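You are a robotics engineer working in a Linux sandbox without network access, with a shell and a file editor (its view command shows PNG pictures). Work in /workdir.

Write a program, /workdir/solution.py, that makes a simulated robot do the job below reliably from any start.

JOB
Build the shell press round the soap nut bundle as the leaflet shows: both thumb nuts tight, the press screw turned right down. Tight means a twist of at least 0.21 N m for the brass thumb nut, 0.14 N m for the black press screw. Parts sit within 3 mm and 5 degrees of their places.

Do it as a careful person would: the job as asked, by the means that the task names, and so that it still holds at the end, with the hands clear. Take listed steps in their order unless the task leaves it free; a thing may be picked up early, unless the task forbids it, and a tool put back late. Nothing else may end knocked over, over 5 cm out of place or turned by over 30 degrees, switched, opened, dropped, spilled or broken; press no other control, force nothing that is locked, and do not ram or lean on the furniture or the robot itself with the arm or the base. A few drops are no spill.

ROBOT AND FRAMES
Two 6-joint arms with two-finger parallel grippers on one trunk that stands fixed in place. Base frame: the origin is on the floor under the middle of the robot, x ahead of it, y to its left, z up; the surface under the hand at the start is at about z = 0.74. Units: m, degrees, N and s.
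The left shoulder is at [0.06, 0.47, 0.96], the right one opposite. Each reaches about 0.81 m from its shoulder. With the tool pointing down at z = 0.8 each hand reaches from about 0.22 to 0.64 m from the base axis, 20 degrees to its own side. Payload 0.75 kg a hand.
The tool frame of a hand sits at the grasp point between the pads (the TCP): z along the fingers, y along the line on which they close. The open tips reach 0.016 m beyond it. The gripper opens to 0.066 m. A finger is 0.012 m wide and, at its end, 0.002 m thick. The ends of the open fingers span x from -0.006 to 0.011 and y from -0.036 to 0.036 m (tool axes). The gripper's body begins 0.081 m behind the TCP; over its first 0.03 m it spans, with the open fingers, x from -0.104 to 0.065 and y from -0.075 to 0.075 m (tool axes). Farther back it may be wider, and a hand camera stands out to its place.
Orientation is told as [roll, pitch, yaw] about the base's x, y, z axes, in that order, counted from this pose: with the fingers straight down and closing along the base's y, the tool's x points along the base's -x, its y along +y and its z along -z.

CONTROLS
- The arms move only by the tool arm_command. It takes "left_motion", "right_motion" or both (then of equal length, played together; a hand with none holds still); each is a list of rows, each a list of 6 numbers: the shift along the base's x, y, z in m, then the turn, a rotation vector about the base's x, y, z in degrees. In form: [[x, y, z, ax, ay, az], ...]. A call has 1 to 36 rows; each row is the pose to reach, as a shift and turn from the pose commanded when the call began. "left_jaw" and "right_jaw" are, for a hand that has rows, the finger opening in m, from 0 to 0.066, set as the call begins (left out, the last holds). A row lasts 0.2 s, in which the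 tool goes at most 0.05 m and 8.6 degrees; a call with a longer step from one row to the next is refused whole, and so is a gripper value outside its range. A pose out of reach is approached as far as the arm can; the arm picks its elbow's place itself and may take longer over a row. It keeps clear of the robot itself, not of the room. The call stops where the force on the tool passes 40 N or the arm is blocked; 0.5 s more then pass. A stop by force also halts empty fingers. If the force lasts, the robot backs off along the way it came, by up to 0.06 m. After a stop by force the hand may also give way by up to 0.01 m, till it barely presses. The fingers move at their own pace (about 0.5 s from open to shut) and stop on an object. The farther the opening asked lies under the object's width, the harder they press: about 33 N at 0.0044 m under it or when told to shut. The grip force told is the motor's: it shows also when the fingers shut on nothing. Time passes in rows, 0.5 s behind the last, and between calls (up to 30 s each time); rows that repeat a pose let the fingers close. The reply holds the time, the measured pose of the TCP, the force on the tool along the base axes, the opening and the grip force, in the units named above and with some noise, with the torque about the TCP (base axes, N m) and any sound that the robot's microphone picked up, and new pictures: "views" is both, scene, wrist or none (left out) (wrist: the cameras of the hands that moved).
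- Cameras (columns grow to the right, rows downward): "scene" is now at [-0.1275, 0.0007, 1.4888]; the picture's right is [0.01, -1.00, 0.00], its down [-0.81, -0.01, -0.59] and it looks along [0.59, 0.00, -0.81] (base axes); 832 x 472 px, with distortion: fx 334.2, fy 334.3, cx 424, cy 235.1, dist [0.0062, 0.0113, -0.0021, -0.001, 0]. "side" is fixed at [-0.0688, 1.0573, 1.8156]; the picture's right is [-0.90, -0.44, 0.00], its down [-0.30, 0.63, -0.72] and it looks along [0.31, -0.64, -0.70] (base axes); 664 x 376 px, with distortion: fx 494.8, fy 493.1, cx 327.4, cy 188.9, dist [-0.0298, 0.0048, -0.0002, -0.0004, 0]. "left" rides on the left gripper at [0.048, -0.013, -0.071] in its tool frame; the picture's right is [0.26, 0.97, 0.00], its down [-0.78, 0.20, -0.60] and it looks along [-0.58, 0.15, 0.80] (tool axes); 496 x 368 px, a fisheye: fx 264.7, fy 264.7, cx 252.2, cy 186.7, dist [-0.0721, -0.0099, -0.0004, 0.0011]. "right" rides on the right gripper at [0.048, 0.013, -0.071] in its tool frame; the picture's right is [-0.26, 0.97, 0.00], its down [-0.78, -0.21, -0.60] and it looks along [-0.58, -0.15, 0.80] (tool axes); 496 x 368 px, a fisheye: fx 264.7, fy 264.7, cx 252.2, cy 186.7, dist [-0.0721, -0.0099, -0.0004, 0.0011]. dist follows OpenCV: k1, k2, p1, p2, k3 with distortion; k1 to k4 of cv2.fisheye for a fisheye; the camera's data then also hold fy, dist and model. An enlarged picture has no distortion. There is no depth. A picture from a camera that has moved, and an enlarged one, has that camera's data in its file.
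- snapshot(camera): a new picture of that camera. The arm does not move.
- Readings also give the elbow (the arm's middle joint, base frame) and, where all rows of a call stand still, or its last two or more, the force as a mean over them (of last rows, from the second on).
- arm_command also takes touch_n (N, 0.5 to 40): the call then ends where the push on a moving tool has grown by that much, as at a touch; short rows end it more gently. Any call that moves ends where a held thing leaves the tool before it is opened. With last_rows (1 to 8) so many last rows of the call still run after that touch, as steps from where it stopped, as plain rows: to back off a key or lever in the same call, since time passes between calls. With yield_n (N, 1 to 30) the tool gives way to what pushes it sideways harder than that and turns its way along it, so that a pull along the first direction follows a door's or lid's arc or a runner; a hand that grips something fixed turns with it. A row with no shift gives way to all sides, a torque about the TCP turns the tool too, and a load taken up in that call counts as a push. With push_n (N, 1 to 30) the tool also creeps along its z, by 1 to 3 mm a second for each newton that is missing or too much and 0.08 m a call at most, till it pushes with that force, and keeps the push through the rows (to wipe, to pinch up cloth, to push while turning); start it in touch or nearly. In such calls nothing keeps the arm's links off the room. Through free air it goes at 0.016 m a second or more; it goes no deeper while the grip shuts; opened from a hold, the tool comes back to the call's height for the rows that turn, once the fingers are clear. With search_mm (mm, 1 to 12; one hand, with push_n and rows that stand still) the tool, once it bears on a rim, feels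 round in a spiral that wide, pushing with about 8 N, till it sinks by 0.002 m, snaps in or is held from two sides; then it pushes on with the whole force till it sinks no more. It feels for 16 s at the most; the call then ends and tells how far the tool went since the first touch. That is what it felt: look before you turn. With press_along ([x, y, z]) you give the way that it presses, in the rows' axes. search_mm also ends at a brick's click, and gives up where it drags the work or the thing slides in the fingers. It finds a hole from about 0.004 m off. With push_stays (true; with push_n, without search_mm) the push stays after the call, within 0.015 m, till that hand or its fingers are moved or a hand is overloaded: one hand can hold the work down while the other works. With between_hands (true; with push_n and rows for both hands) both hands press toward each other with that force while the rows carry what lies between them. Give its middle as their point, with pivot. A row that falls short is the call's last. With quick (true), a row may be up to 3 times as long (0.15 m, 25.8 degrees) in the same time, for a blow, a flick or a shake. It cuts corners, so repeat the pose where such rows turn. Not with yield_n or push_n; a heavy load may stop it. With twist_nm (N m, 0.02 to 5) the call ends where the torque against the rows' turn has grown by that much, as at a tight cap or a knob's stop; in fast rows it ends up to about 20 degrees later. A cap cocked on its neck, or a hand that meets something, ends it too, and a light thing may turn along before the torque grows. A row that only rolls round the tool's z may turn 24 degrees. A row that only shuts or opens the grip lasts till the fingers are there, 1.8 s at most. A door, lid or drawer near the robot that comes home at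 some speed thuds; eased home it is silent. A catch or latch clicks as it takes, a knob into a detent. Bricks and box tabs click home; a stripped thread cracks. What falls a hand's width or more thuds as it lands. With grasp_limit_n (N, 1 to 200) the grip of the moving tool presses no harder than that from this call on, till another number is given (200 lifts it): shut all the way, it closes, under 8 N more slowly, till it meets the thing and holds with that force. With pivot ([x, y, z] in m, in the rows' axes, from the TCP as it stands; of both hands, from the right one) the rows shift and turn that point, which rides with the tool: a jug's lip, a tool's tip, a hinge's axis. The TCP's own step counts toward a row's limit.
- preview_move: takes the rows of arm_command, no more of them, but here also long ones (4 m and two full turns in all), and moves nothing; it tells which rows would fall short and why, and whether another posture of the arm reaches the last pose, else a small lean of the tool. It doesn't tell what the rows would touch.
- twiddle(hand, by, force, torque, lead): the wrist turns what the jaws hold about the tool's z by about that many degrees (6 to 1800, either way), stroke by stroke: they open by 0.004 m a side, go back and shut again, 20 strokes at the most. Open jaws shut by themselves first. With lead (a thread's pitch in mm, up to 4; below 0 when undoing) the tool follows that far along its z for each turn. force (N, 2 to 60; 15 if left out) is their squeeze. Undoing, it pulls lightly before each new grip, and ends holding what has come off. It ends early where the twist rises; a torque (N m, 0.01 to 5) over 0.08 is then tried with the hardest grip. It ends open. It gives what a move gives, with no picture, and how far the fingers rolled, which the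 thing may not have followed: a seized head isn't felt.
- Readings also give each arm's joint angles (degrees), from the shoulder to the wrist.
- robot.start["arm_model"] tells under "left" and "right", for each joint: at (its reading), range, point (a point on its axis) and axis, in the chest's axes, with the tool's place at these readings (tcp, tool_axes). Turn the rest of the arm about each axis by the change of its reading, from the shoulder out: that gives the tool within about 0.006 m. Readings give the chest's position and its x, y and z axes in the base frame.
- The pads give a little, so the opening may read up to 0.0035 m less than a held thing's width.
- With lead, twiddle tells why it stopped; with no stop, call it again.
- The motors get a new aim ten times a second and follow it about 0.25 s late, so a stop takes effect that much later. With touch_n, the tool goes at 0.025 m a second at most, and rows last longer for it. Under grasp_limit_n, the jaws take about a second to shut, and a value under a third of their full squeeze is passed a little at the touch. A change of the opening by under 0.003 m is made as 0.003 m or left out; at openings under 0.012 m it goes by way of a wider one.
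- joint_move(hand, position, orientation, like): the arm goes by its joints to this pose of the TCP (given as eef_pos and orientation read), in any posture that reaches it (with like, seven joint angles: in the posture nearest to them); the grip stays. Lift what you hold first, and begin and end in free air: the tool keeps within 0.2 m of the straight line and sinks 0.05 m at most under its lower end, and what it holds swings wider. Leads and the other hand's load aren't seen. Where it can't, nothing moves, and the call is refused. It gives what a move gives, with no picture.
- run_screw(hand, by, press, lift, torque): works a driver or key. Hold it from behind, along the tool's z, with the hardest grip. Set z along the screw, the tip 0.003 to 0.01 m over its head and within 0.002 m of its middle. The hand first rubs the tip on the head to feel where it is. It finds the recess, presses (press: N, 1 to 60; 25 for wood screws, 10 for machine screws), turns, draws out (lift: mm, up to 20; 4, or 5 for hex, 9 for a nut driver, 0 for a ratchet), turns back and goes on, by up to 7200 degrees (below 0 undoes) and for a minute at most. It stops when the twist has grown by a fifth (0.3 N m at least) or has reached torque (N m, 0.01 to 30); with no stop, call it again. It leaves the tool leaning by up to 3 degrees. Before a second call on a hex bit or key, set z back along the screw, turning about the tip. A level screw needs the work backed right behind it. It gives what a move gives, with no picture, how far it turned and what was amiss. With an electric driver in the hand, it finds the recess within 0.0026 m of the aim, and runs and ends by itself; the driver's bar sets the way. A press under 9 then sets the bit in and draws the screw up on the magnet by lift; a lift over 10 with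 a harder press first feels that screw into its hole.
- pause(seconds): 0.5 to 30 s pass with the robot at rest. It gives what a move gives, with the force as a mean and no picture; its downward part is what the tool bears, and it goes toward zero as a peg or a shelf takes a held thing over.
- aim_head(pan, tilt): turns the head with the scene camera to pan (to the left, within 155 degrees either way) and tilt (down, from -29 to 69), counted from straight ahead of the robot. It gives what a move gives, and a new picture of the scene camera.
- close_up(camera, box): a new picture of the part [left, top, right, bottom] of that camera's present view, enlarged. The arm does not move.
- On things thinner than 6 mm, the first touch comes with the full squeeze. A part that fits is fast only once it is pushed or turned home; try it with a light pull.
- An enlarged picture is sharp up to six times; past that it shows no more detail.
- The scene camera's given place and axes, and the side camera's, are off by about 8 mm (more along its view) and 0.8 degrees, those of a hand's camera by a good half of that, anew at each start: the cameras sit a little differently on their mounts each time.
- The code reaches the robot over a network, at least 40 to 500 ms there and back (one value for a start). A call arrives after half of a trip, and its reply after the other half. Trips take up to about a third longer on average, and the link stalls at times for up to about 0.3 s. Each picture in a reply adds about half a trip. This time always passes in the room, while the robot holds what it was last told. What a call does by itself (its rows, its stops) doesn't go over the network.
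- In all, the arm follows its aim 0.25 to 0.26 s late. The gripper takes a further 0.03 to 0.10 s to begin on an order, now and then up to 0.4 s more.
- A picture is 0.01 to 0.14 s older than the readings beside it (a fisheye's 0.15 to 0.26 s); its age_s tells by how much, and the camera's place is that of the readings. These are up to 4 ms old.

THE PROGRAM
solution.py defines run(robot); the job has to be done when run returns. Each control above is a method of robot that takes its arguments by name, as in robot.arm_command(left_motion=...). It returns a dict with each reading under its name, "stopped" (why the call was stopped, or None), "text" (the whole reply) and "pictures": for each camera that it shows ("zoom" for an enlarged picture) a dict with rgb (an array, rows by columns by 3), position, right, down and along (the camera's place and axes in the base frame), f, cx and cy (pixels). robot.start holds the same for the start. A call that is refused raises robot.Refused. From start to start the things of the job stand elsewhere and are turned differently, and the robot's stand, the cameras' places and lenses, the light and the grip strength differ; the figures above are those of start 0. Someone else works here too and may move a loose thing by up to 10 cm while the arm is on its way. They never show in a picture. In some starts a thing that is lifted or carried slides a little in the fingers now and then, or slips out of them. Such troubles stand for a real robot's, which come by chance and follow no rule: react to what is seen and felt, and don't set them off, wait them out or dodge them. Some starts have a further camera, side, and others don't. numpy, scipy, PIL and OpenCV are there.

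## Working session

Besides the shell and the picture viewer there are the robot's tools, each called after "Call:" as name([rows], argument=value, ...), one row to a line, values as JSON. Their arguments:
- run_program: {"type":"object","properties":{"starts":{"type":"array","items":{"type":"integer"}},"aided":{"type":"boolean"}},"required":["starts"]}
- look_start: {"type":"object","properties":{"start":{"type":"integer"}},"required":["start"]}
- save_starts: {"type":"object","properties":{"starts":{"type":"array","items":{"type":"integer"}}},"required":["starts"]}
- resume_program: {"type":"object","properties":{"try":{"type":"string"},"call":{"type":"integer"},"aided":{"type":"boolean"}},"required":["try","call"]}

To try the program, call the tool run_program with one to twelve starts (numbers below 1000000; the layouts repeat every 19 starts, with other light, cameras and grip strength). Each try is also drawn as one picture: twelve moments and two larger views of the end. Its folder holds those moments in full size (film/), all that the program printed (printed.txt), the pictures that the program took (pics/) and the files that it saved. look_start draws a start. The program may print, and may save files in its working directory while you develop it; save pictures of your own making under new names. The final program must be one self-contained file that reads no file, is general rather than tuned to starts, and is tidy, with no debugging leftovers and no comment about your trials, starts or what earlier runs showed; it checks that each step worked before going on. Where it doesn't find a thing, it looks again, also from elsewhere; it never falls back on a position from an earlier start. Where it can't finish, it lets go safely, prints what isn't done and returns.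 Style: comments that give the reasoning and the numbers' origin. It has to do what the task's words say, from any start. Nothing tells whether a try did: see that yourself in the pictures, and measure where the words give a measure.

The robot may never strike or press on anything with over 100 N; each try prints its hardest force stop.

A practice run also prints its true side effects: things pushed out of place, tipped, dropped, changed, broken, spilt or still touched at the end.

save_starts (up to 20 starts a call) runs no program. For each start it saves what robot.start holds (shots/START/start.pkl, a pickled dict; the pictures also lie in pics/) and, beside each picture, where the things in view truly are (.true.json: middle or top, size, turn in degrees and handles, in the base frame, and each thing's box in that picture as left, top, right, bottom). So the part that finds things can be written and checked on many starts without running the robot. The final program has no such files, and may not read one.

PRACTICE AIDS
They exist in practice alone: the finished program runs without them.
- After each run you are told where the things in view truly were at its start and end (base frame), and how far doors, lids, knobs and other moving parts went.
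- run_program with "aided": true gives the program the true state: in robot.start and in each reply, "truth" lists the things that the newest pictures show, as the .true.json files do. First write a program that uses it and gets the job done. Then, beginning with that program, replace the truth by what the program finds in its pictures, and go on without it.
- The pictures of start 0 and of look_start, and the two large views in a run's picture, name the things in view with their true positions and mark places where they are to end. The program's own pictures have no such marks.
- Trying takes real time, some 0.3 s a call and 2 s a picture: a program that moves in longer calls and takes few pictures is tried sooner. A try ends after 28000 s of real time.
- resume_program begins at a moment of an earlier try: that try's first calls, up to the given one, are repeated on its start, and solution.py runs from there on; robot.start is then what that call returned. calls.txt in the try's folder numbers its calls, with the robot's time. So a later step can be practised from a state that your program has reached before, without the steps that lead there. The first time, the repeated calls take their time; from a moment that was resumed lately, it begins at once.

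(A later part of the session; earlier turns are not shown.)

View /workdir/tmp/m.png

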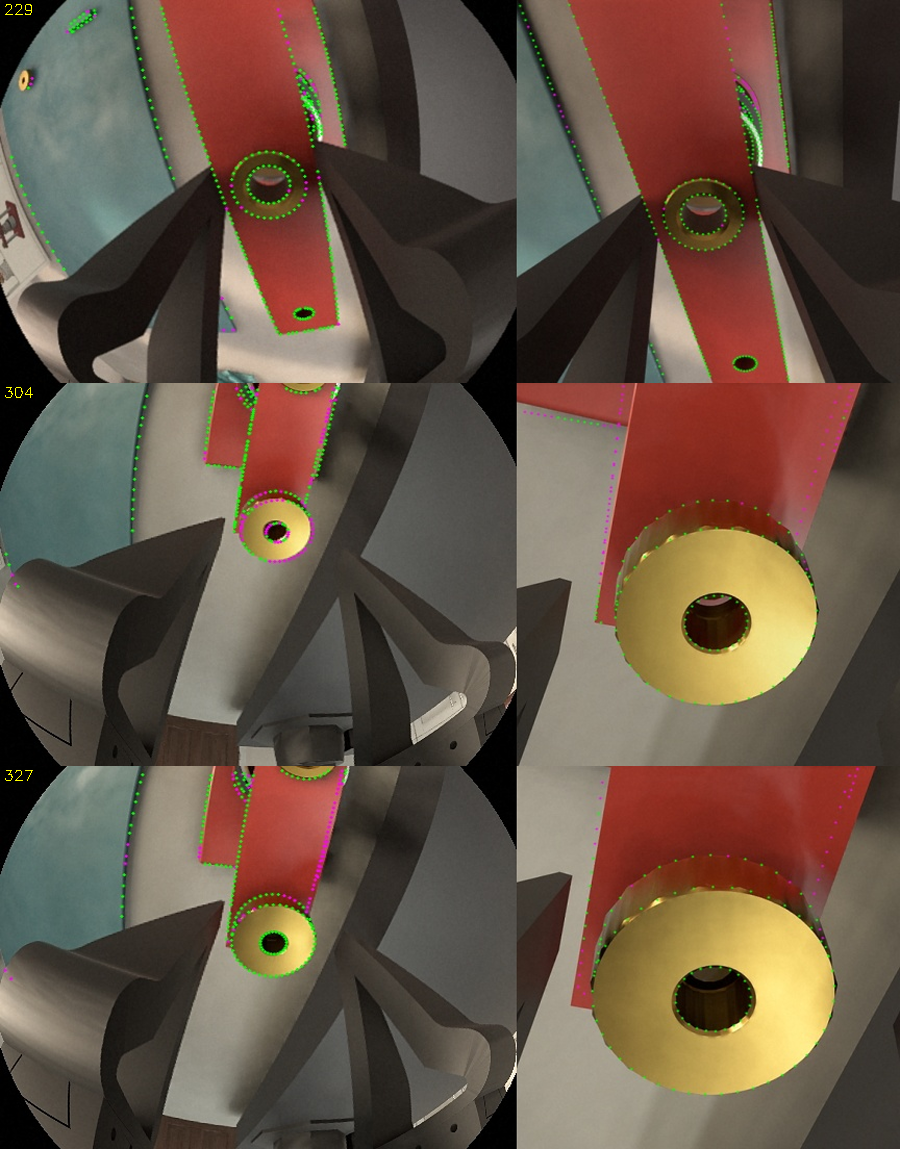

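```bash
cd /workdir && wc -l src/*.py && cat src/job.py
```

```text
   215 src/arm.py
   359 src/cell.py
   148 src/eyes.py
   246 src/find.py
   211 src/fit.py
   342 src/geom.py
   436 src/job.py
   136 src/kin.py
   101 src/parts.py
  2194 total


# ----------------------------------------------------------------------------
# The job
# ----------------------------------------------------------------------------

SPIN = 160 * DEG  # a stroke on a thread runs from -SPIN to SPIN; the last joint ends at 180 degrees
FULL_GRIP = 200   # the value of grasp_limit_n that lifts the limit


class Job:
    """The steps of the leaflet."""

    def __init__(self, robot):
        self.motion = Motion(robot)
        self.arms = self.motion.arms
        self.cell = Cell(self.arms)
        self.eyes = Eyes(self.motion, self.cell)

    # Moving about

    @staticmethod
    def rest_pose(arm):
        """In front of the shoulder, out of the head camera's view of the table."""
        return pose((0.25, -0.5 * arm.side, 1.05), DOWN)

    def at_rest(self, arm):
        return np.linalg.norm(arm.hand.position - self.rest_pose(arm)[:3, 3]) < 0.05

    def park(self, arms):
        for arm in arms:
            if not self.at_rest(arm):
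                self.travel(arm, self.rest_pose(arm))

    def make_way_for(self, arm):
        self.park([other for other in self.arms if other is not arm])

    def travel(self, arm, T, opening=None):
        path = self.cell.route(arm, T, max(arm.opening, opening or 0))
        self.motion.follow({arm: path}, speed=0.7 if arm.held else 1.0, jaws=opening, hold=2)
        self.check_hold(arm)

    def shift(self, arm, way):
        """A short straight move that gives way towards the shoulder where the arm's reach ends."""
        self.motion.move(arm, arm.linkage.drawn_in(shifted(arm.hand.pose, way), 0.985), speed=0.3, hold=2)

    def settle(self, arm, T, within, point=PAD, tries=5):
        """Brings a point of the hand to its place at T; within is the miss allowed along each tool axis in mm."""
        self.motion.move(arm, T, speed=0.3, hold=1)
        for number in range(tries):
            if arm.miss(T, within, point) < 1 + 0.15 * number:
                break
            self.motion.peck(arm, T, -T[:3, 2] * 5 * MM)

    @staticmethod
    def check_hold(arm):
        if arm.held and not arm.grips(arm.held):
            part = arm.let_go()
            part.lose()
            raise Setback('the %s is not in the %s hand' % (part.name, arm.name))

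    def overview(self):
        self.park(self.arms)
        self.eyes.survey()

    def prepare(self):
        for arm in self.arms:
            self.motion.anchor(arm)
        self.motion.follow({arm: [arm.joints_for(self.rest_pose(arm))] for arm in self.arms}, jaws=45 * MM, hold=3)
        for arm in self.arms:
            self.eyes.calibrate(arm)
        self.eyes.survey()

    # Step 1: the frame

    def bring_frame(self, margin=18 * MM):
        for _ in range(6):
            if self.cell.frame_in_place(margin):
                return
            self.park(self.arms)
            ways, stages = self.cell.plan_drag()
            self.take_posts(ways)
            self.drag(ways, stages)
            self.leave_posts(list(ways))
            self.overview()
        raise Setback('the frame does not come to where the arms can work on it')

    def take_posts(self, ways):
        frame = self.cell.frame
        for arm, way in ways.items():
            self.travel(arm, post_grip(frame.pose, arm, *way) @ pose((0, 0, -80 * MM)), 40 * MM)
            self.eyes.look(arm, frame)
            self.motion.move(arm, post_grip(frame.pose, arm, *way) @ pose((0, 0, -40 * MM)), speed=0.5, hold=2)
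            self.eyes.look(arm, frame)
            self.settle(arm, post_grip(frame.pose, arm, *way), (3, 2, 3))
        self.motion.jaws(ways, 0.0)
        if not self.on_posts(ways):
            raise Setback('a hand missed its post')

    @staticmethod
    def on_posts(arms):
        return all(11 * MM < arm.opening < 17 * MM for arm in arms)  # a post is 14 mm thick

    def drag(self, ways, stages):
        """Slides the frame along the stages as far as these grips go. The soft arms trail their command, so they
        are led by an imagined frame that is moved on by what the real one still lacks."""
        cell, frame, steered = self.cell, self.cell.frame, len(ways) == 2
        start = led = frame.pose
        offsets = {arm: arm.hand.position - post_grip(start, arm, *way)[:3, 3] for arm, way in ways.items()}

        def to_go(T):
            return np.linalg.norm((stages[-1] - T)[:2, 3])

        def headings():
            return np.array([heading(frame.pose[:3, :3].T @ arm.hand.axis) for arm in ways])

        first = headings()
        for number in range(24 if steered else 3):
            aim = next((T for T in stages if to_go(T) < to_go(frame.pose) - 20 * MM), stages[-1])
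            lack, lead = difference(aim, frame.pose), difference(led, frame.pose)
            if to_go(frame.pose) < 5 * MM and abs(lack[5]) < 5 * DEG or np.linalg.norm(lead[:2]) > 35 * MM:
                break
            share = 30 * MM / max(np.linalg.norm(lack[:2]), 37 * MM)
            turn = np.clip(0.8 * lack[5], -18 * DEG - lead[5], 18 * DEG - lead[5]) * steered
            step = np.r_[lack[:2] * share, -lead[2], 0, 0, turn]
            led, real = nudged(led, step), nudged(frame.pose, step)
            if number and not (cell.hands_apart(real, ways, 6 * MM) and all(
                    cell.can_hold(real, arm, way, 6 * MM) and arm.strain(post_grip(led, arm, *way)) < math.inf
                    for arm, way in ways.items())):
                break
            try:
                self.motion.follow({arm: arm.straight(shifted(post_grip(led, arm, *way), offsets[arm]))
                                    for arm, way in ways.items()}, speed=0.3, touching=True)
            except Setback:  # a post has slipped out, or the frame has met something: look again
                break
            posts = {way[0]: arm.hand.position - 3 * MM * arm.hand.axis - offsets[arm] for arm, way in ways.items()}
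            axes = about_z(heading(posts[1] - posts[-1])) if steered else start[:3, :3]
            middle = np.mean([at - post * POST * axes[:, 0] for post, at in posts.items()], axis=0)
            frame.pose = pose((*middle[:2], surface([cell.board], middle)), axes)
            # A post that turns between the pads rolls towards the tips, by 5 mm in 40 degrees.
            if not self.on_posts(ways) or np.abs(wrap(headings() - first)).max() > 35 * DEG:
                break

    def leave_posts(self, arms):
        self.motion.relax(arms)
        self.motion.jaws(arms, 40 * MM)
        self.motion.follow({arm: arm.straight(arm.hand.pose @ pose((0, 0, -60 * MM))) for arm in arms}, speed=0.5)

    # Steps 2 to 9: taking the parts and putting them in

    def seek(self, part):
        """Looks for a missing part again from the head, and then from each side of the table with the hands."""
        self.overview()
        for (y, turn), arm in itertools.product(((-0.15, 0), (-0.15, 50), (-0.35, 0), (-0.4, 70)), self.arms):
            if part.found:
                break
            self.make_way_for(arm)
            self.travel(arm, pose((0.26, arm.side * y, 1.02), tool_axes(arm.side * turn * DEG)), Arm.OPEN)
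            with contextlib.suppress(Setback):  # too little that is known shows from there
                self.eyes.survey_from(arm)
        if not part.found:
            raise Setback('the %s is nowhere in sight' % part.name)

    def pick(self, arm, part, lean, T):
        """Takes the part with the hand at about T. Returns False if from close by it lies otherwise than planned."""
        grasp = part.grasp(lean)
        planned, clear = T @ inv(grasp), part.depth(grasp)

        def grip(back=0.0):
            return part.like(part.pose, planned) @ grasp @ pose((0, 0, -back))

        self.make_way_for(arm)
        self.travel(arm, grip(clear + 36 * MM), part.opening)
        self.eyes.look(arm, part)
        if angle_between(part.axis, planned[:3, 2]) > 12 * DEG:
            return False
        self.motion.move(arm, grip(clear + 3 * MM), speed=0.4, hold=2)
        self.eyes.look(arm, part)
        spare = (part.opening - part.width) / 2 / MM
        if arm.miss(grip(clear), (5, spare / 3, 10)) > 1:
            self.settle(arm, grip(clear), (3, spare / 3, 4))
        self.settle(arm, grip(), (1.6, 2, 1.5))
        self.motion.jaws([arm], 0.0)
        arm.take(part)
        self.check_hold(arm)
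        self.shift(arm, UP * 35 * MM)
        self.check_hold(arm)
        return True

    @staticmethod
    def hand_for(arm, place, planned):
        """The hand's pose, turned as planned, that brings the held part to the place."""
        part = arm.held
        return part.like(place, planned @ part.local) @ inv(part.local)

    def set_down(self, arm, place, planned):
        def at(height):
            return shifted(self.hand_for(arm, place, planned), UP * height)

        self.travel(arm, at(25 * MM))
        with contextlib.suppress(Setback):  # the soft arm also finds the table unseen
            self.eyes.look(arm)
        self.settle(arm, at(6 * MM), (3, 3, 3))
        self.motion.move(arm, at(-3 * MM), speed=0.1, touching=True, hold=1)
        part = self.release(arm)
        if place[2, 2] > 0.99:
            self.eyes.look(arm, part)
        else:  # let go tilted, it has dropped one way or the other
            part.lose()

    def release(self, arm):
        self.check_hold(arm)
        self.motion.relax([arm])
        part = arm.let_go()
        self.open_and_leave(arm, part)
        return part

    def open_and_leave(self, arm, part):
        self.motion.jaws([arm], part.width + 14 * MM)
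        self.shift(arm, -arm.hand.axis * (part.depth(inv(part.pose) @ arm.hand.pose) + 22 * MM))

    def insert(self, arm, planned):
        """Brings the held part over its seat and into its mate, trying again where it lands on the rim."""
        cell, part = self.cell, arm.held

        def at(height, aside=(0, 0)):
            return self.hand_for(arm, shifted(cell.seat(part), np.r_[aside, height]), planned)

        def press(height, aside=(0, 0), speed=0.1):
            self.motion.move(arm, at(height, aside), speed=speed, touching=True, hold=1)
            self.check_hold(arm)
            return cell.off_seat(part)[:2]

        self.travel(arm, at(part.entry + 14 * MM))
        self.eyes.look(arm)
        if angle_between(at(0)[:3, 2], planned[:3, 2]) > 5 * DEG:  # it has swung in the fingers
            seat, rise = cell.fitting(part)
            cost, planned = cell.best_grip(arm, part, seat, inv(part.local), rise)
            if cost == math.inf:
                raise Setback('the %s sits too crooked in the hand' % part.name)
            self.travel(arm, at(part.entry + 14 * MM))
            self.eyes.look(arm)
        for number in range(10):
            # The fits have about 1 mm of play. From the fourth try on, the aim goes round by the golden angle.
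            aside = (number > 2) * 1.1 * MM * np.array([math.cos(2.4 * number), math.sin(2.4 * number)])
            self.settle(arm, at(part.entry + 4 * MM, aside), (0.9, 0.9, 2.5), part.local[:3, 3], tries=3)
            if number % 3 == 0:
                self.eyes.look(arm)
                if arm.miss(at(part.entry + 3 * MM, aside), (0.9, 0.9, 4), part.local[:3, 3]) > 1:
                    self.settle(arm, at(part.entry + 3 * MM, aside), (0.9, 0.9, 2.5), part.local[:3, 3], tries=3)
            sideways, height = press(max(part.entry - 8 * MM, part.let_go - 5 * MM), aside)
            if part.name == 'nut':  # it sinks only 1.5 mm onto its stud, but cannot stay on top if this well centred
                if height < part.entry - 1.2 * MM or height < part.entry + 0.5 * MM and sideways < 1.1 * MM:
                    return
            elif height < part.entry - 3 * MM:
                if part.entry - part.let_go > 7 * MM:
                    height = press(part.let_go - (0 if part.name == 'bundle' else 4 * MM), speed=0.15)[1]
                if height < part.let_go + 3 * MM:
                    return
        raise Setback('the %s does not go into its place' % part.name)

    def check_placed(self, arm, part):
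        """Looks whether the part sits on its seat, or on the start of its thread."""
        part.hang_on(self.cell.frame)
        try:
            self.eyes.look(arm, part)
            part.placed = self.cell.sits(part, part.stays)
        finally:
            if not part.placed:
                part.hang_on(None)
        return part.placed

    def hover(self, part):
        """Brings an open hand upright over the part on the frame."""
        arm, T = self.cell.plan_over_seat(part)
        self.make_way_for(arm)
        self.travel(arm, shifted(T, UP * (part.depth(part.grasp(0)) + 16 * MM)), part.width + 16 * MM)
        return arm

    def bring(self, part):
        for _ in range(8):
            if not part.found:
                self.seek(part)
            if part.strayed and np.linalg.norm(self.cell.off_seat(part)[:2]) < part.stays + 8 * MM:
                with contextlib.suppress(Setback):  # dropped onto its seat, it may sit well as it is
                    if self.check_placed(self.hover(part), part):
                        return
            arm, lean, T, place, planned = self.cell.plan(part)
            if not self.pick(arm, part, lean, T):
                continue
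            if place is not None:
                self.set_down(arm, place, planned)
                continue
            self.insert(arm, planned)
            self.release(arm)
            if part.name == 'bundle':  # it has fallen the last of the way
                part.pose = self.cell.seat(part)
            if self.check_placed(arm, part):
                return
        raise Setback('the %s does not come to sit right' % part.name)

    # Steps 8 and 9: the threads

    def take_hold(self, arm, part, spin, force):
        """Opens, turns the hand to spin, and takes the part where it has got to on its thread."""
        self.motion.roll(arm, spin, 23 * DEG, wait=3, jaws=part.width + 16 * MM)
        self.eyes.look(arm, part)
        grasp = part.grasp(0)
        T = part.like(pose(part.position), arm.hand.pose @ inv(grasp)) @ grasp
        if arm.miss(T, (1.5, 2.5, 2.2)) > 1:
            self.settle(arm, T, (1.5, 2.5, 2.2))
        self.motion.jaws([arm], 0.0, force)
        if not arm.grips(part):
            raise Setback('the hand has missed the %s' % part.name)

    def run_down(self, arm, part):
        """Turns the part, stroke by stroke, till it bears. The grip is light, so that the pads slip first there."""
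        heights = []
        for _ in range(20):
            self.take_hold(arm, part, -SPIN, 17)
            heights.append(self.cell.off_seat(part)[1])
            near = heights[-1] < 3 * MM
            part.captive |= heights[-1] < part.stays - 3 * MM
            # Three strokes make 3.3 mm on the nuts' thread and 4.7 mm on the screw's.
            if len(heights) > 3 and heights[-4] - heights[-1] < 1.2 * MM:
                if near:  # it bears, but the pads slip before the twist shows
                    return
                if not part.captive:  # it is to be put on afresh
                    part.placed = part.strayed = False
                    part.hang_on(None)
                raise Setback('the %s does not run on its thread' % part.name)
            # A stop comes 0.25 s late, so the strokes are slower where the seat may come.
            stopped = self.motion.roll(arm, SPIN, (9 if near else 16) * DEG, twist_nm=0.09)
            self.motion.relax([arm])
            if stopped and near:
                return
        raise Setback('the %s does not come to bear' % part.name)

    def wrench(self, arm, part, by, step, **options):
        """Takes the part afresh with the full grip, and turns the hand by so many degrees, step degrees a row.
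        Returns whether the twist stopped it, and the twist read at the end."""
        self.take_hold(arm, part, min(arm.expected[5], 100 * DEG), FULL_GRIP)
        stopped = self.motion.roll(arm, arm.expected[5] + by * DEG, step * DEG, **options)
        twist = arm.twist
        self.motion.relax([arm])
        return stopped, twist

    def tighten(self, arm, part):
        """Twists till the robot has stopped twice at 0.065 N m more than is asked, which covers the wrist's friction.

        From where a part bears, that takes some 20 degrees; in a long turn that slips, the hand rolls off it.
        The pads hold about 0.009 N m for each newton of grip on a nut, so a weak grip slips near the twist asked.
        They hold more in a brisk turn, and under a lasting twist the nut creeps on by about 0.1 degrees a second.
        """
        stops, twists = 0, []
        while len(twists) < 2 + stops:
            stopped, twist = self.wrench(arm, part, 28, 1, twist_nm=part.twist + 0.065)
            stops += stopped
            if stops == 2:
                return
            twists.append(twist)
        if part.name != 'nut' or not stops and max(twists) < 0.11:  # turning freely, it reads up to 0.05
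            raise Setback('the %s is not tight yet' % part.name)
        self.wrench(arm, part, 48, 24)
        for _ in range(4):
            self.wrench(arm, part, 20, 0.2)

    def screw_on(self, part):
        arm = self.hover(part)
        self.run_down(arm, part)
        self.tighten(arm, part)
        self.open_and_leave(arm, part)
        self.eyes.look(arm, part)
        self.motion.anchor(arm)
        if not self.cell.sits(part, 0):
            raise Setback('the %s is not right down' % part.name)

    # The whole

    def fit(self, part):
        self.bring_frame(margin=28 * MM)  # once it is there, it is only fetched back if it has been moved
        if not part.placed:
            self.bring(part)
        if part.twist:
            self.screw_on(part)
        part.fitted = True

    def withdraw(self, arm):
        """Takes a hand away from whatever it was at; only a loose part that it holds comes along."""
        with contextlib.suppress(Setback):
            self.check_hold(arm)
        self.motion.relax([arm])
        if not arm.held:
            self.motion.jaws([arm], arm.opening + 16 * MM)
        self.shift(arm, (UP if arm.held else -arm.hand.axis) * 55 * MM)
        self.motion.anchor(arm)

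    def recover(self):
        """Empties the hands and looks afresh at where everything is."""
        for arm in self.arms:
            if not self.at_rest(arm):
                self.withdraw(arm)
        self.overview()
        for arm in self.arms:
            if arm.held:
                self.set_down(arm, *self.cell.plan_put_aside(arm))

    @staticmethod
    def persist(step, recover, attempts=9):
        """Does a step; after a setback, recovers and tries again."""
        for attempt in range(1, attempts + 1):
            try:
                if attempt > 1:
                    recover()
                return step()
            except Setback:
                if attempt == attempts:
                    raise

    def run(self):
        try:
            self.persist(self.prepare, lambda: None)
            self.persist(self.bring_frame, self.recover)
            for part in self.cell.parts:
                self.persist(functools.partial(self.fit, part), self.recover)
        except Setback as setback:
            left = ', '.join(part.name for part in self.cell.parts if not part.fitted)
            print('The press is not finished: %s. Still to fit: %s.' % (setback, left))
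            with contextlib.suppress(Setback):
                self.recover()
        with contextlib.suppress(Setback):
            self.persist(lambda: self.park(self.arms), self.recover)


def run(robot):
    Job(robot).run()
```

```bash
cd /workdir && cat src/eyes.py
```

```text
# ----------------------------------------------------------------------------
# Seeing
# ----------------------------------------------------------------------------

class Eyes:
    """Keeps the cell's picture of the world true, with the head camera and the hands' cameras.

    A shape in its right pose has a support of 0.8 to 0.95, and in a wrong one seldom more than 0.5.
    """

    def __init__(self, motion, cell):
        self.motion, self.cell = motion, cell
        self.head = self.head_pose = None

    def close_up(self, camera, box):
        return self.motion.call('close_up', camera=camera, box=[int(v) for v in box])['pictures']['zoom']

    def calibrate(self, arm):
        """Finds where the camera sits on the hand, from the outline of the fingers."""
        views = [(Picture(self.close_up(arm.name, (120, 70, 390, 290))), arm.camera)]
        fit = Fit(views, arm.fingers, {arm.camera: freedom(5, 0.45)}, []).search().refine(4)
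        if fit.support()[0] < 0.5:
            fit.undo()
            raise Setback('the %s camera does not show its fingers' % arm.name)

    def survey(self):
        """Looks over the table with the head camera; both hands must be out of its way."""
        cell, first = self.cell, self.head_pose is None
        if first:
            self.head = self.motion.call('aim_head', pan=0, tilt=54)['pictures']['scene']
            self.motion.call('pause', seconds=0.5)
        # Four overlapping close-ups cover the work area at 2.7 times the camera's own resolution.
        middles = [np.array([self.head['cx'], self.head['cy']]) + self.head['f'] * np.array(at)
                   for at in itertools.product((-0.3, 0.3), (-0.14, 0.19))]
        half = self.head['f'] * np.array([0.31, 0.176])
        survey = Survey(mosaic([self.close_up('scene', (*(m - half), *(m + half))) for m in middles]))
        if first:
            if not survey.find_board(cell.board):
                raise Setback('the parts board is not in sight')
        else:
            survey.camera.pose = self.head_pose
            survey.find_board_again(cell.board)
        scenery = cell.standing()
        if not first and fit_part(survey.view_of(cell.frame), cell.frame, scenery, 6, 2, 4) > 0.6:
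            survey.strike_out(cell.frame)
        elif survey.find([cell.frame], [cell.board]):
            raise Setback('the frame is not in sight')
        self.head_pose = survey.camera.pose
        for part in scenery[2:]:
            # What sits on the frame is partly hidden in it, and is better known from close by.
            if part.placed and not (part.fitted or part.captive):
                before = part.local
                if fit_part(survey.view_of(part), part, scenery, 3, 6, 10) < 0.5:
                    part.lose()
                else:
                    part.local = before
            elif not part.placed and fit_part(survey.view_of(part), part, scenery, 3, 6, 10) < 0.72:
                part.lose()
        self.find_the_rest(survey)

    def survey_from(self, arm):
        """Looks for the missing parts with a hand's camera, in the part of its picture above the fingers."""
        self.look(arm)
        survey = Survey(Picture(self.close_up(arm.name, (50, 20, 450, 250))), arm.camera)
        survey.strike_out_edges(self.cell.board)
        survey.strike_out(self.cell.frame)
        self.find_the_rest(survey)

    def find_the_rest(self, survey):
        cell, known = self.cell, self.cell.standing()
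        for part in known[2:]:
            survey.strike_out(part)
        wanted = [part for part in cell.parts if not part.found]
        missing = survey.find(wanted, known)
        for part in wanted:
            part.found = part not in missing
        # The part whose turn it is may have been dropped onto its seat.
        for part in [part for part in cell.parts if not part.fitted][:1]:
            if part.strayed and not part.found:
                part.pose = cell.seat(part, part.stays)
                part.found = fit_part(survey.view_of(part), part, cell.standing() + [part], 3, 8, 3) > 0.6

    def look(self, arm, focus=None):
        """Finds where the hand truly is among the things in view, and what it holds or is about to take."""
        cell = self.cell
        picture = Picture(self.motion.call('snapshot', camera=arm.name)['pictures'][arm.name])
        views = [(picture, arm.camera)]
        landmarks, doubt = cell.standing(), arm.error.doubt(arm.read)
        Fit(views, landmarks, {arm.hand: doubt}, cell.scenery()).search().refine()
        subject = focus or arm.held
        if subject:
            middle = apply(inv(arm.camera.pose), subject.middle)
            half = np.clip(1.2 * subject.shape.radius / np.linalg.norm(middle) * picture.focal[0], 60, 130)
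            centre = np.clip(picture.project(middle), half, picture.size - half)
            views.append((Picture(self.close_up(arm.name, (*(centre - half), *(centre + half)))), arm.camera))
        if arm.held:
            self.find_in_hand(arm, views[-1:])
        if focus:
            self.find_focus(focus, views[-1:])
        # At last everything at once, as the head camera left each thing a millimetre or so off.
        free = {arm.hand: doubt}
        for body in landmarks[1:]:
            if body.parent is None:
                free[body] = freedom((1, 1, 0.3), (0, 0, 0 if body.shape.round else 0.7))
            elif body.shape.round:
                free[body] = freedom((0.4, 0.4, 0.3))
        fit = Fit(views, landmarks, free, cell.scenery())
        fit.covariance *= 0.3 ** 2
        if fit.refine().support()[0] < 0.45:
            fit.undo()
            raise Setback('the %s camera does not show what it should' % arm.name)
        arm.error.learn(arm.read, arm.hand.pose, doubt @ np.linalg.inv(fit.information[:6, :6]) @ doubt.T)

    def find_focus(self, body, views):
        before, scenery = body.local, self.cell.scenery()
        if body is self.cell.frame:
            support = fit_part(views, body, scenery, 4, 2, 6)
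        elif body.parent is None:
            support = fit_part(views, body, scenery, 4, 8, 6)
            if body.strayed and body.any_turn:
                support = turn_over(views, body, scenery)
            body.strayed &= support < 0.6
        else:
            spin = {'bridge': 1, 'screw': 20}.get(body.name, 0)
            free = freedom((1.5, 1.5, 2), (3, 3, spin), body.pose[:3, :3], body.middle - body.position)
            support = Fit(views, [body], {body: free}, scenery).search().refine().support()[0]
        if support < 0.6:
            body.local = before
            raise Setback('the %s is not where it was' % body.name)

    def find_in_hand(self, arm, views):
        """A part mostly sits as it was taken, but it may have slid along the pads or swung between them."""
        part, pad = arm.held, apply(arm.hand.pose, PAD)
        offers, before = [(0.45, None)], part.local
        for loose in (1, 3, 6):
            part.local = before
            free = freedom((1.2 * loose, 0.7, 1.2 * loose), (1.5, 2.5 * loose, 1.5), arm.hand.pose[:3, :3],
                           pad - part.position)
            fit = Fit(views, [part], {part: free}, self.cell.scenery()).search().refine()
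            offers.append((fit.support()[0] - 0.015 * loose, part.local))
            if offers[-1][0] > 0.8:
                break
        best = max(offers, key=lambda offer: offer[0])[1]
        part.local = before if best is None else best
        if best is None:
            raise Setback('the %s does not show in the hand' % part.name)
```

```bash
cd /workdir && cat src/cell.py
```

```text
# ----------------------------------------------------------------------------
# What is where, and how a hand can get at it
# ----------------------------------------------------------------------------

# Where the frame is delivered, an upright hand does not reach over it. On the strip of table between the robot
# and the board both arms do, and a little to the right of the middle the right one reaches both posts.
STATION = 0.26, -0.04
STAGES = 8  # the frame's way there is checked at so many poses, about 35 mm apart

# Degrees between the tool and a part's axis; the large ones are for a part that has fallen over.
LEANS = [0] + [side * lean for lean in (8, 15, 22, 30, 38, 45, 52, 58, 75, 90, 105, 120, 135, 150, 165)
               for side in (1, -1)]


class Part(Body):
    """A loose part. Given in mm: its width, the height at which it is gripped, its seat on the frame, and
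    how far above the seat it first meets its mate. lean is how many degrees the tool may lean to fit it,
    and twist how tight it is to be, in N m, if it has a thread."""

    def __init__(self, name, shape, width, grip, seat, entry, lean, twist=0.0):
        super().__init__(name, shape)
        self.width, self.grip, self.entry, self.lean, self.twist = width * MM, grip * MM, entry * MM, lean, twist
        self.seat = pose(np.array(seat) * MM)
        self.opening = min(self.width + 24 * MM, Arm.OPEN)
        self.any_turn = name != 'bridge'
        # How far above its seat it is let go. The fingers do not fit into the basket with the bundle, and
        # a threaded part only goes on as far as the start of its thread, where it stays.
        self.let_go = {'bundle': 37, 'nut': 7.5, 'screw': 11.5}.get(name, 0) * MM
        self.stays = self.let_go if twist else 0.0
        self.found = False    # its pose is known
        self.strayed = False  # it has been lost since a hand's camera saw it, so it may lie any way up
        self.placed = False   # it sits on its seat or on the start of its thread
        self.captive = False  # it has been seen to run down its thread
        self.fitted = False

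    def grasp(self, lean):
        """The tool's pose in the part's axes; the jaws always close square to the part's axis."""
        axes = tool_axes(0, lean * DEG)
        return pose(UP * self.grip - axes @ PAD, axes)

    def depth(self, grasp):
        """How far the fingertips reach past the nearest point of the part, but for the bridge's far ends."""
        return TIP - apply(inv(grasp), self.shape.skin[np.abs(self.shape.skin[:, 0]) < 35 * MM])[:, 2].min()

    def like(self, goal, near):
        """The goal, turned about its axis as close to near as the part's symmetry allows."""
        turn = heading(goal[:3, :3].T @ swing(near[:3, 2], goal[:3, 2]) @ near[:3, 0])
        return goal @ pose(axes=about_z(turn if self.any_turn else round(turn / math.pi) * math.pi))

    def lose(self):
        self.hang_on(None)
        self.found, self.placed, self.strayed = False, False, True


def kit():
    """The parts in the leaflet's order. Each seat is the sum of the heights of what lies under it."""
    nut = nut_shape()
    return [Part('cup', cup_shape(), 59, 32, (0, 0, 16), 5, 22),
            Part('sieve', sieve_shape(), 59, 11.5, (0, 0, 54), 6, 15),
            Part('basket', basket_shape(), 48, 36, (0, 0, 64), 6, 22),
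            Part('bundle', bundle_shape(), 39, 16, (0, 0, 64), 48, 15),
            Part('ram', ram_shape(), 18, 24.5, (0, 0, 94), 18, 15),
            Part('bridge', bridge_shape(), 30, 7, (0, 0, 129.6), 21, 15),
            Part('nut', nut, 27.6, 9, (66, 0, 141.4), 9.2, 22, twist=0.21),
            Part('nut', nut, 27.6, 9, (-66, 0, 141.4), 9.2, 22, twist=0.21),
            Part('screw', screw_shape(), 43, 44.5, (0, 0, 125.5), 17.5, 22, twist=0.14)]


def post_grip(frame, arm, post, height, lean, aside):
    """The hand on a post, leaning away from its shoulder; the post lies well inside the fingertips."""
    at = apply(frame, (post * POST, 0, height))
    return pose(at, tool_axes(heading(at - arm.linkage.shoulder) + aside, lean)) @ pose((0, 0, 3 * MM))


class Cell:
    """The things on the table and the arms among them."""

    def __init__(self, arms):
        self.arms = arms
        self.board, self.frame, self.parts = Body('board', board_shape()), Body('frame', frame_shape()), kit()
        self.leaflet = Body('leaflet', Shape().block((-240, 180, 0), (240, 400, 350)), parent=self.board)
        stands = Shape().block((161, -103, 8), (239, -67, 18)).tube(0, 10, 8, 30, (200, 80))
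        self.stands = Body('stands', stands, parent=self.board)
        # The table, and the box round the arms' base plate that the robot keeps its hands out of. preview_move
        # shows that box to end at x = 168 and z = 840; the rest is for the error of the arms' readings.
        self.room = Body('room', Shape().block((-500, -1000, 0), (1500, 1000, TABLE / MM))
                         .block((-500, -600, 0), (185, 600, 845)))

    def standing(self):
        """Everything whose place is known and that no hand holds."""
        held = [arm.held for arm in self.arms]
        return [self.board, self.frame] + [part for part in self.parts if part.found and part not in held]

    def scenery(self):
        """Everything that can hide something."""
        return self.standing() + [body for arm in self.arms for body in (*arm.fingers, arm.held) if body]

    def obstacles(self, but=None):
        return [body for body in self.standing()[1:] if body is not but]

    def seat(self, part, above=0.0):
        return shifted(self.frame.pose @ part.seat, UP * above)

    def off_seat(self, part):
        """The part's offset from its seat: sideways, upwards, and the tilt."""
        off = inv(self.seat(part)) @ part.pose
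        return np.linalg.norm(off[:2, 3]), off[2, 3], angle_between(off[:3, 2], UP)

    def sits(self, part, above):
        """Whether the part is so far above its seat, within the job's 3 mm and 5 degrees. Of the bundle only the
        top shows, so it is seen half as well; but the basket centres it within 2.6 mm and the ram levels it."""
        sideways, height, tilt = np.array(self.off_seat(part)) / (2 if part.name == 'bundle' else 1)
        return math.hypot(sideways, height - above) < 2.8 * MM and tilt < 4.5 * DEG

    # Clearances

    def gaps(self, bodies, obstacles):
        """The clearance of each of the bodies from the fixtures (first) and from each of the obstacles."""
        table = []
        for body in bodies:
            fixed = min(other.shape.distance(apply(inv(other.pose) @ body.pose, body.shape.skin))
                        for other in (self.room, self.board, self.leaflet))
            table.append([fixed] + [gap(body, other) for other in obstacles])
        return np.array(table)

    def crowding(self, arm, T, way, opening, obstacles):
        """A cost for how near the hand comes to things at T and on its way there; infinite if it hits them."""
        worst = np.min([self.gaps(arm.stand_ins(shifted(T, way * share), opening), obstacles)
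                        for share in (0, 0.5, 1)], axis=0) / MM
        bulk, fingers = worst[:2], worst[2:]
        if bulk.min() < 6 or fingers.min() < 0.3:
            return math.inf
        return ((np.maximum(25 - bulk, 0) / 10) ** 2).sum() + ((np.maximum(12 - fingers, 0) / 8) ** 2).sum()

    def route(self, arm, T, opening):
        """Joint angles that take the hand up, over everything and down to T."""
        load = arm.held and (arm.held.shape, arm.held.local)
        other = next(other for other in self.arms if other is not arm)
        obstacles, start = self.obstacles() + other.stand_ins(other.hand.pose, other.opening), arm.hand.pose

        def clearance(path):
            poses = [arm.error.true(arm.linkage.forward(q)) for q in path]
            return min(self.gaps(arm.stand_ins(at, opening, load), obstacles).min() for at in poses)

        wanted = 22 * MM  # a fast move lags and cuts corners by about half of this
        first, last = (min(clearance([q]), wanted) for q in (arm.expected, arm.joints_for(T)))
        if last < -4 * MM:
            raise Setback('the %s hand has no room where it is to go' % arm.name)
        offers = []
        for height in min(start[2, 3], T[2, 3]) + np.arange(0, 0.3, 0.03):
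            up, over = (arm.linkage.drawn_in(shifted(at, UP * max(height - at[2, 3], 0)),
                                             max(arm.linkage.stretch(at), 0.95)) for at in (start, T))
            rising, falling = arm.straight(up), arm.straight(T, over)
            steps = np.linalg.norm(difference(over, up) * np.repeat([1, 0.1], 3)) / 0.02
            across = list(np.linspace(rising[-1], arm.joints_for(over), 3 + int(steps))[1:])
            spare = clearance(across) - wanted
            if spare > -15 * MM:
                spare = min(spare, clearance(rising) - first + 3 * MM, clearance(falling) - last + 3 * MM)
            if min(q[4] for q in rising + falling) < min(3 * DEG, arm.expected[4] - 1 * DEG):  # a straight wrist
                spare -= 10 * MM
            offers.append((spare, rising + across + falling))
            if spare > 0:
                break
        spare, path = max(offers, key=lambda offer: offer[0])
        if spare < -12 * MM:
            raise Setback('the %s hand has no clear way' % arm.name)
        return path

    # Grips on the parts

    def best_grip(self, arm, part, place, grasp, rise=0.0):
        """The cost and pose of the best way for an arm to hold the part at a place: the grasp, at any turn about
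        the part's axis. With a rise the part is lowered that far; otherwise the hand comes along its fingers."""
        offers = []
        for turn in np.arange(0, 360, 10 if part.any_turn else 180) * DEG:
            T = place @ pose(axes=about_z(turn)) @ grasp
            way = UP * rise if rise else -T[:3, 2] * 60 * MM
            strain = arm.strain(T) if T[2, 2] < -0.45 else math.inf  # a flatter hand lies on the table
            if strain < math.inf:
                offers.append((max(strain, arm.strain(shifted(T, way))), T, way))
        best, obstacles = (math.inf, None), self.obstacles(but=part)
        for strain, T, way in sorted(offers, key=lambda offer: offer[0]):
            if strain >= best[0]:
                break
            cost = strain + self.crowding(arm, T, way, part.opening, obstacles)
            if cost < best[0]:
                best = cost, T
        return best[0] + (angle_between(grasp[:3, 2], -UP) / (20 * DEG)) ** 2, best[1]

    def grips(self, part, place, ways, rise=0.0):
        """Those of the ways (an arm and a lean) that can hold the part at a place, with their cost and pose."""
        found = {(arm, lean): self.best_grip(arm, part, place, part.grasp(lean), rise) for arm, lean in ways}
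        return {way: grip for way, grip in found.items() if grip[0] < math.inf}

    def ways(self, most):
        return [(arm, lean) for arm in self.arms for lean in LEANS if abs(lean) <= most]

    def fitting(self, part):
        """Where the part is let go on the frame, and from how far above that it comes."""
        return self.seat(part, part.let_go), part.entry - part.let_go + 10 * MM

    def free_places(self, part):
        """Flat places where the part can stand clear of everything else, the roomiest and nearest first."""
        middle, others = self.board.position, self.obstacles(but=part) + [self.stands]
        offers = []
        for xy in grid((STATION[0], middle[1] - 0.28), (middle[0] + 0.06, middle[1] + 0.28), 35 * MM):
            for axes in [np.eye(3)] if part.any_turn else [about_z(a * DEG) for a in (0, 45, 90, 135)]:
                trial = Body('trial', part.shape, pose(stood([self.board], part.shape, axes, xy), axes))
                within = inside(self.board, apply(trial.pose, part.shape.skin))
                astride = within.min() < 8 * MM and within.max() > -8 * MM
                room = 0 if astride else min(gap(trial, other, 0.06) for other in others)
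                if room > 25 * MM:
                    offers.append((np.linalg.norm(xy - (0.36, 0)) / 0.15 - min(room, 0.06) / 0.02, trial.pose))
        return [T for _, T in sorted(offers, key=lambda offer: offer[0])]

    def stopovers(self, part, picks, places, tilt, onward_ways):
        """Offers to set the part down so many degrees tilted, where another grip can take it on.

        From under 45 degrees a part drops back onto its foot, but for the screw, whose foot is its tip.
        """
        offers, count = [], 0
        for upright, turn in itertools.product(places, range(0, 360, 30) if 0 < tilt < 180 else [0]):
            axes = about_z(turn * DEG) @ about_y(tilt * DEG) @ upright[:3, :3]
            place = pose(stood([self.board], part.shape, axes, upright[:2, 3]), axes)
            downs = self.grips(part, place, picks)
            onward = downs and self.grips(part, upright if tilt < 45 else place, onward_ways)
            if onward:
                count += 1
                offers += [(picks[way][0] + cost + min(cost for cost, _ in onward.values()), *way, picks[way][1], place, T)
                           for way, (cost, T) in downs.items()]
            if count == 6:
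                break
        return offers

    def plan(self, part):
        """How to move the part next: arm, lean, the hand's pose at the part, the part's next place (None for
        its seat) and the hand's pose there. If no one grip serves both ends, it is set down in between, as
        nearly upright as the wrist can turn it."""
        seat, rise = self.fitting(part)
        fits = self.grips(part, seat, self.ways(part.lean), rise)
        offers = [(cost + fits[way][0], *way, T, None, fits[way][1])
                  for way, (cost, T) in self.grips(part, part.pose, fits).items()]
        if fits and not offers:
            picks = dict(sorted(self.grips(part, part.pose, self.ways(180)).items(), key=lambda item: item[1][0])[:6])
            places = self.free_places(part) if picks else []
            tilts = {'bridge': [], 'screw': [66, 90, 180]}.get(part.name, [20, 40, 70, 90, 100, 180])
            for tilt in [0] + tilts:
                onward = self.ways(tilt - 35) if tilt > 45 else [way for way in fits if abs(way[1]) < 10]
                offers = offers or self.stopovers(part, picks, places[:10] if tilt else places, tilt, onward)
        if not offers:
            raise Setback('no arm can bring the %s to its place' % part.name)
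        return min(offers, key=lambda offer: offer[0])[1:]

    def plan_put_aside(self, arm):
        """A place for the held part, and the hand's pose there."""
        for tilt, upright in itertools.product((0, 40, 90), self.free_places(arm.held)):
            axes = about_z(heading(upright[:3, 3] - arm.linkage.shoulder)) @ about_y(tilt * DEG)
            place = pose(stood([self.board], arm.held.shape, axes, upright[:2, 3]), axes) if tilt else upright
            cost, T = self.best_grip(arm, arm.held, place, inv(arm.held.local))
            if cost < math.inf:
                return place, T
        raise Setback('there is no room to put the %s down' % arm.held.name)

    def plan_over_seat(self, part):
        """The arm that stands best upright over the part on the frame, and its hand's pose."""
        grips = self.grips(part, self.seat(part, part.let_go), self.ways(0))
        if not grips:
            raise Setback('no arm reaches over the %s' % part.name)
        (arm, _), (_, T) = min(grips.items(), key=lambda item: item[1][0])
        return arm, T

    # Dragging the frame

    def frame_in_place(self, margin):
        """Whether the frame is off the board, with its posts abreast, within margin of the places it may be given."""
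        frame = self.frame
        off = np.abs(frame.position[:2] - STATION - (0, 7.5 * MM)) - (0, 22.5 * MM)
        on_board = inside(self.board, apply(frame.pose, frame.shape.skin)).max() > -2 * MM
        return off.max() < margin and abs(frame.pose[0, 0]) * POST < margin and not on_board

    def drag_path(self, post):
        """A cost, and the stages by which the frame comes to its station with this post to the left.
        The path may bow and end a little aside, and the frame may turn early or late, so that it shoves nothing."""
        others = [part for part in self.standing()[2:] if part.parent is None] + [self.stands]
        points = np.vstack([apply(body.pose, body.shape.skin) for body in others])
        offers = []
        for aside, bow, haste in itertools.product((0, 15, -15, 30), (0, 0.12, -0.12, 0.24, -0.24), (1, 0.5, 2)):
            goal = pose((STATION[0], STATION[1] + aside * MM, TABLE), about_z(post * math.pi / 2))
            shift, turn = difference(goal, self.frame.pose).reshape(2, 3)
            stages = [nudged(self.frame.pose, np.r_[shift * s + np.cross(UP, shift) * bow * math.sin(math.pi * s),
                                                    turn * s ** haste]) for s in np.linspace(0, 1, STAGES + 1)[1:]]
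            room = np.array([-inside(Body('trial', self.frame.shape, T), points).max() for T in stages])
            shoving = np.maximum(12 - room / MM, 0) / 6
            cost = shoving.sum() + 4 * shoving[-1] + abs(aside) / 10 + abs(bow) * 8 + (haste != 1) + 8 * abs(turn[2])
            offers.append((cost, stages))
        return min(offers, key=lambda offer: offer[0])

    def post_grips(self, arm, post):
        """The ways for an arm to hold a post of the frame, low down so that dragging does not tip it."""
        grips = []
        for height, lean, aside in itertools.product((70, 82), (24, 30, 37, 45, 55), (0, 12, -12, 24, -24)):
            way = (post, height * MM, lean * DEG, aside * DEG)
            T = post_grip(self.frame.pose, arm, *way)
            strain = max(arm.strain(T), arm.strain(T @ pose((0, 0, -80 * MM))))
            if strain < math.inf:
                crowding = self.crowding(arm, T, -T[:3, 2] * 50 * MM, 40 * MM, self.obstacles())
                grips.append((strain + crowding + (height - 70) / 10, way))
        return [grip for grip in grips if grip[0] < math.inf]

    def can_hold(self, frame, arm, way, margin):
        """Whether, with the frame at that pose, the hand on its post is in reach and clear of things."""
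        T = post_grip(frame, arm, *way)
        if arm.strain(T) == math.inf:
            return False
        now, self.frame.pose = self.frame.pose, frame
        gaps = self.gaps(arm.stand_ins(T, 40 * MM), self.obstacles())
        self.frame.pose = now
        return gaps[:2].min() > margin / 3 and gaps[2:].min() > 0

    @staticmethod
    def hands_apart(frame, ways, margin):
        hands = [arm.stand_ins(post_grip(frame, arm, *way), 40 * MM) for arm, way in ways.items()]
        return len(hands) == 1 or all(gap(a, b) > margin for a, b in itertools.product(*hands))

    def plan_drag(self):
        """The hands' grips on the posts and the frame's stages. Best are two hands that can go all the way;
        one alone cannot steer, and only brings the far post into reach."""
        left, right = self.arms
        grips = {(arm, post): self.post_grips(arm, post) for arm in self.arms for post in (1, -1)}
        offers = []
        for post in (1, -1):
            path_cost, stages = self.drag_path(post)

            def options(arm, held):
                return [(cost, leading(lambda T: self.can_hold(T, arm, way, 12 * MM), stages), {arm: way})
                        for cost, way in grips[arm, held]]

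            lefts, rights = options(left, post), options(right, -post)
            offers += [(path_cost + a + b, min(m, n), {**one, **other}, stages)
                       for a, m, one in lefts for b, n, other in rights]
            offers += [(path_cost + cost + 100, n, ways, stages) for cost, n, ways in lefts + rights]
        # Each stage short of the goal costs 5. The hands' gap to each other can only shorten the way further.
        best = math.inf, None, None
        for cost, count, ways, stages in sorted(offers, key=lambda offer: offer[0] - 5 * offer[1]):
            if cost - 5 * count >= best[0]:
                break
            count = leading(lambda T: self.hands_apart(T, ways, 12 * MM), [self.frame.pose] + stages[:count]) - 1
            if count > 0 and cost - 5 * count < best[0]:
                best = cost - 5 * count, ways, stages
        if best[0] == math.inf:
            raise Setback('no hand reaches a post of the frame')
        return best[1:]


def leading(test, items):
    """How many of the first items pass the test."""
    return len(list(itertools.takewhile(test, items)))
```

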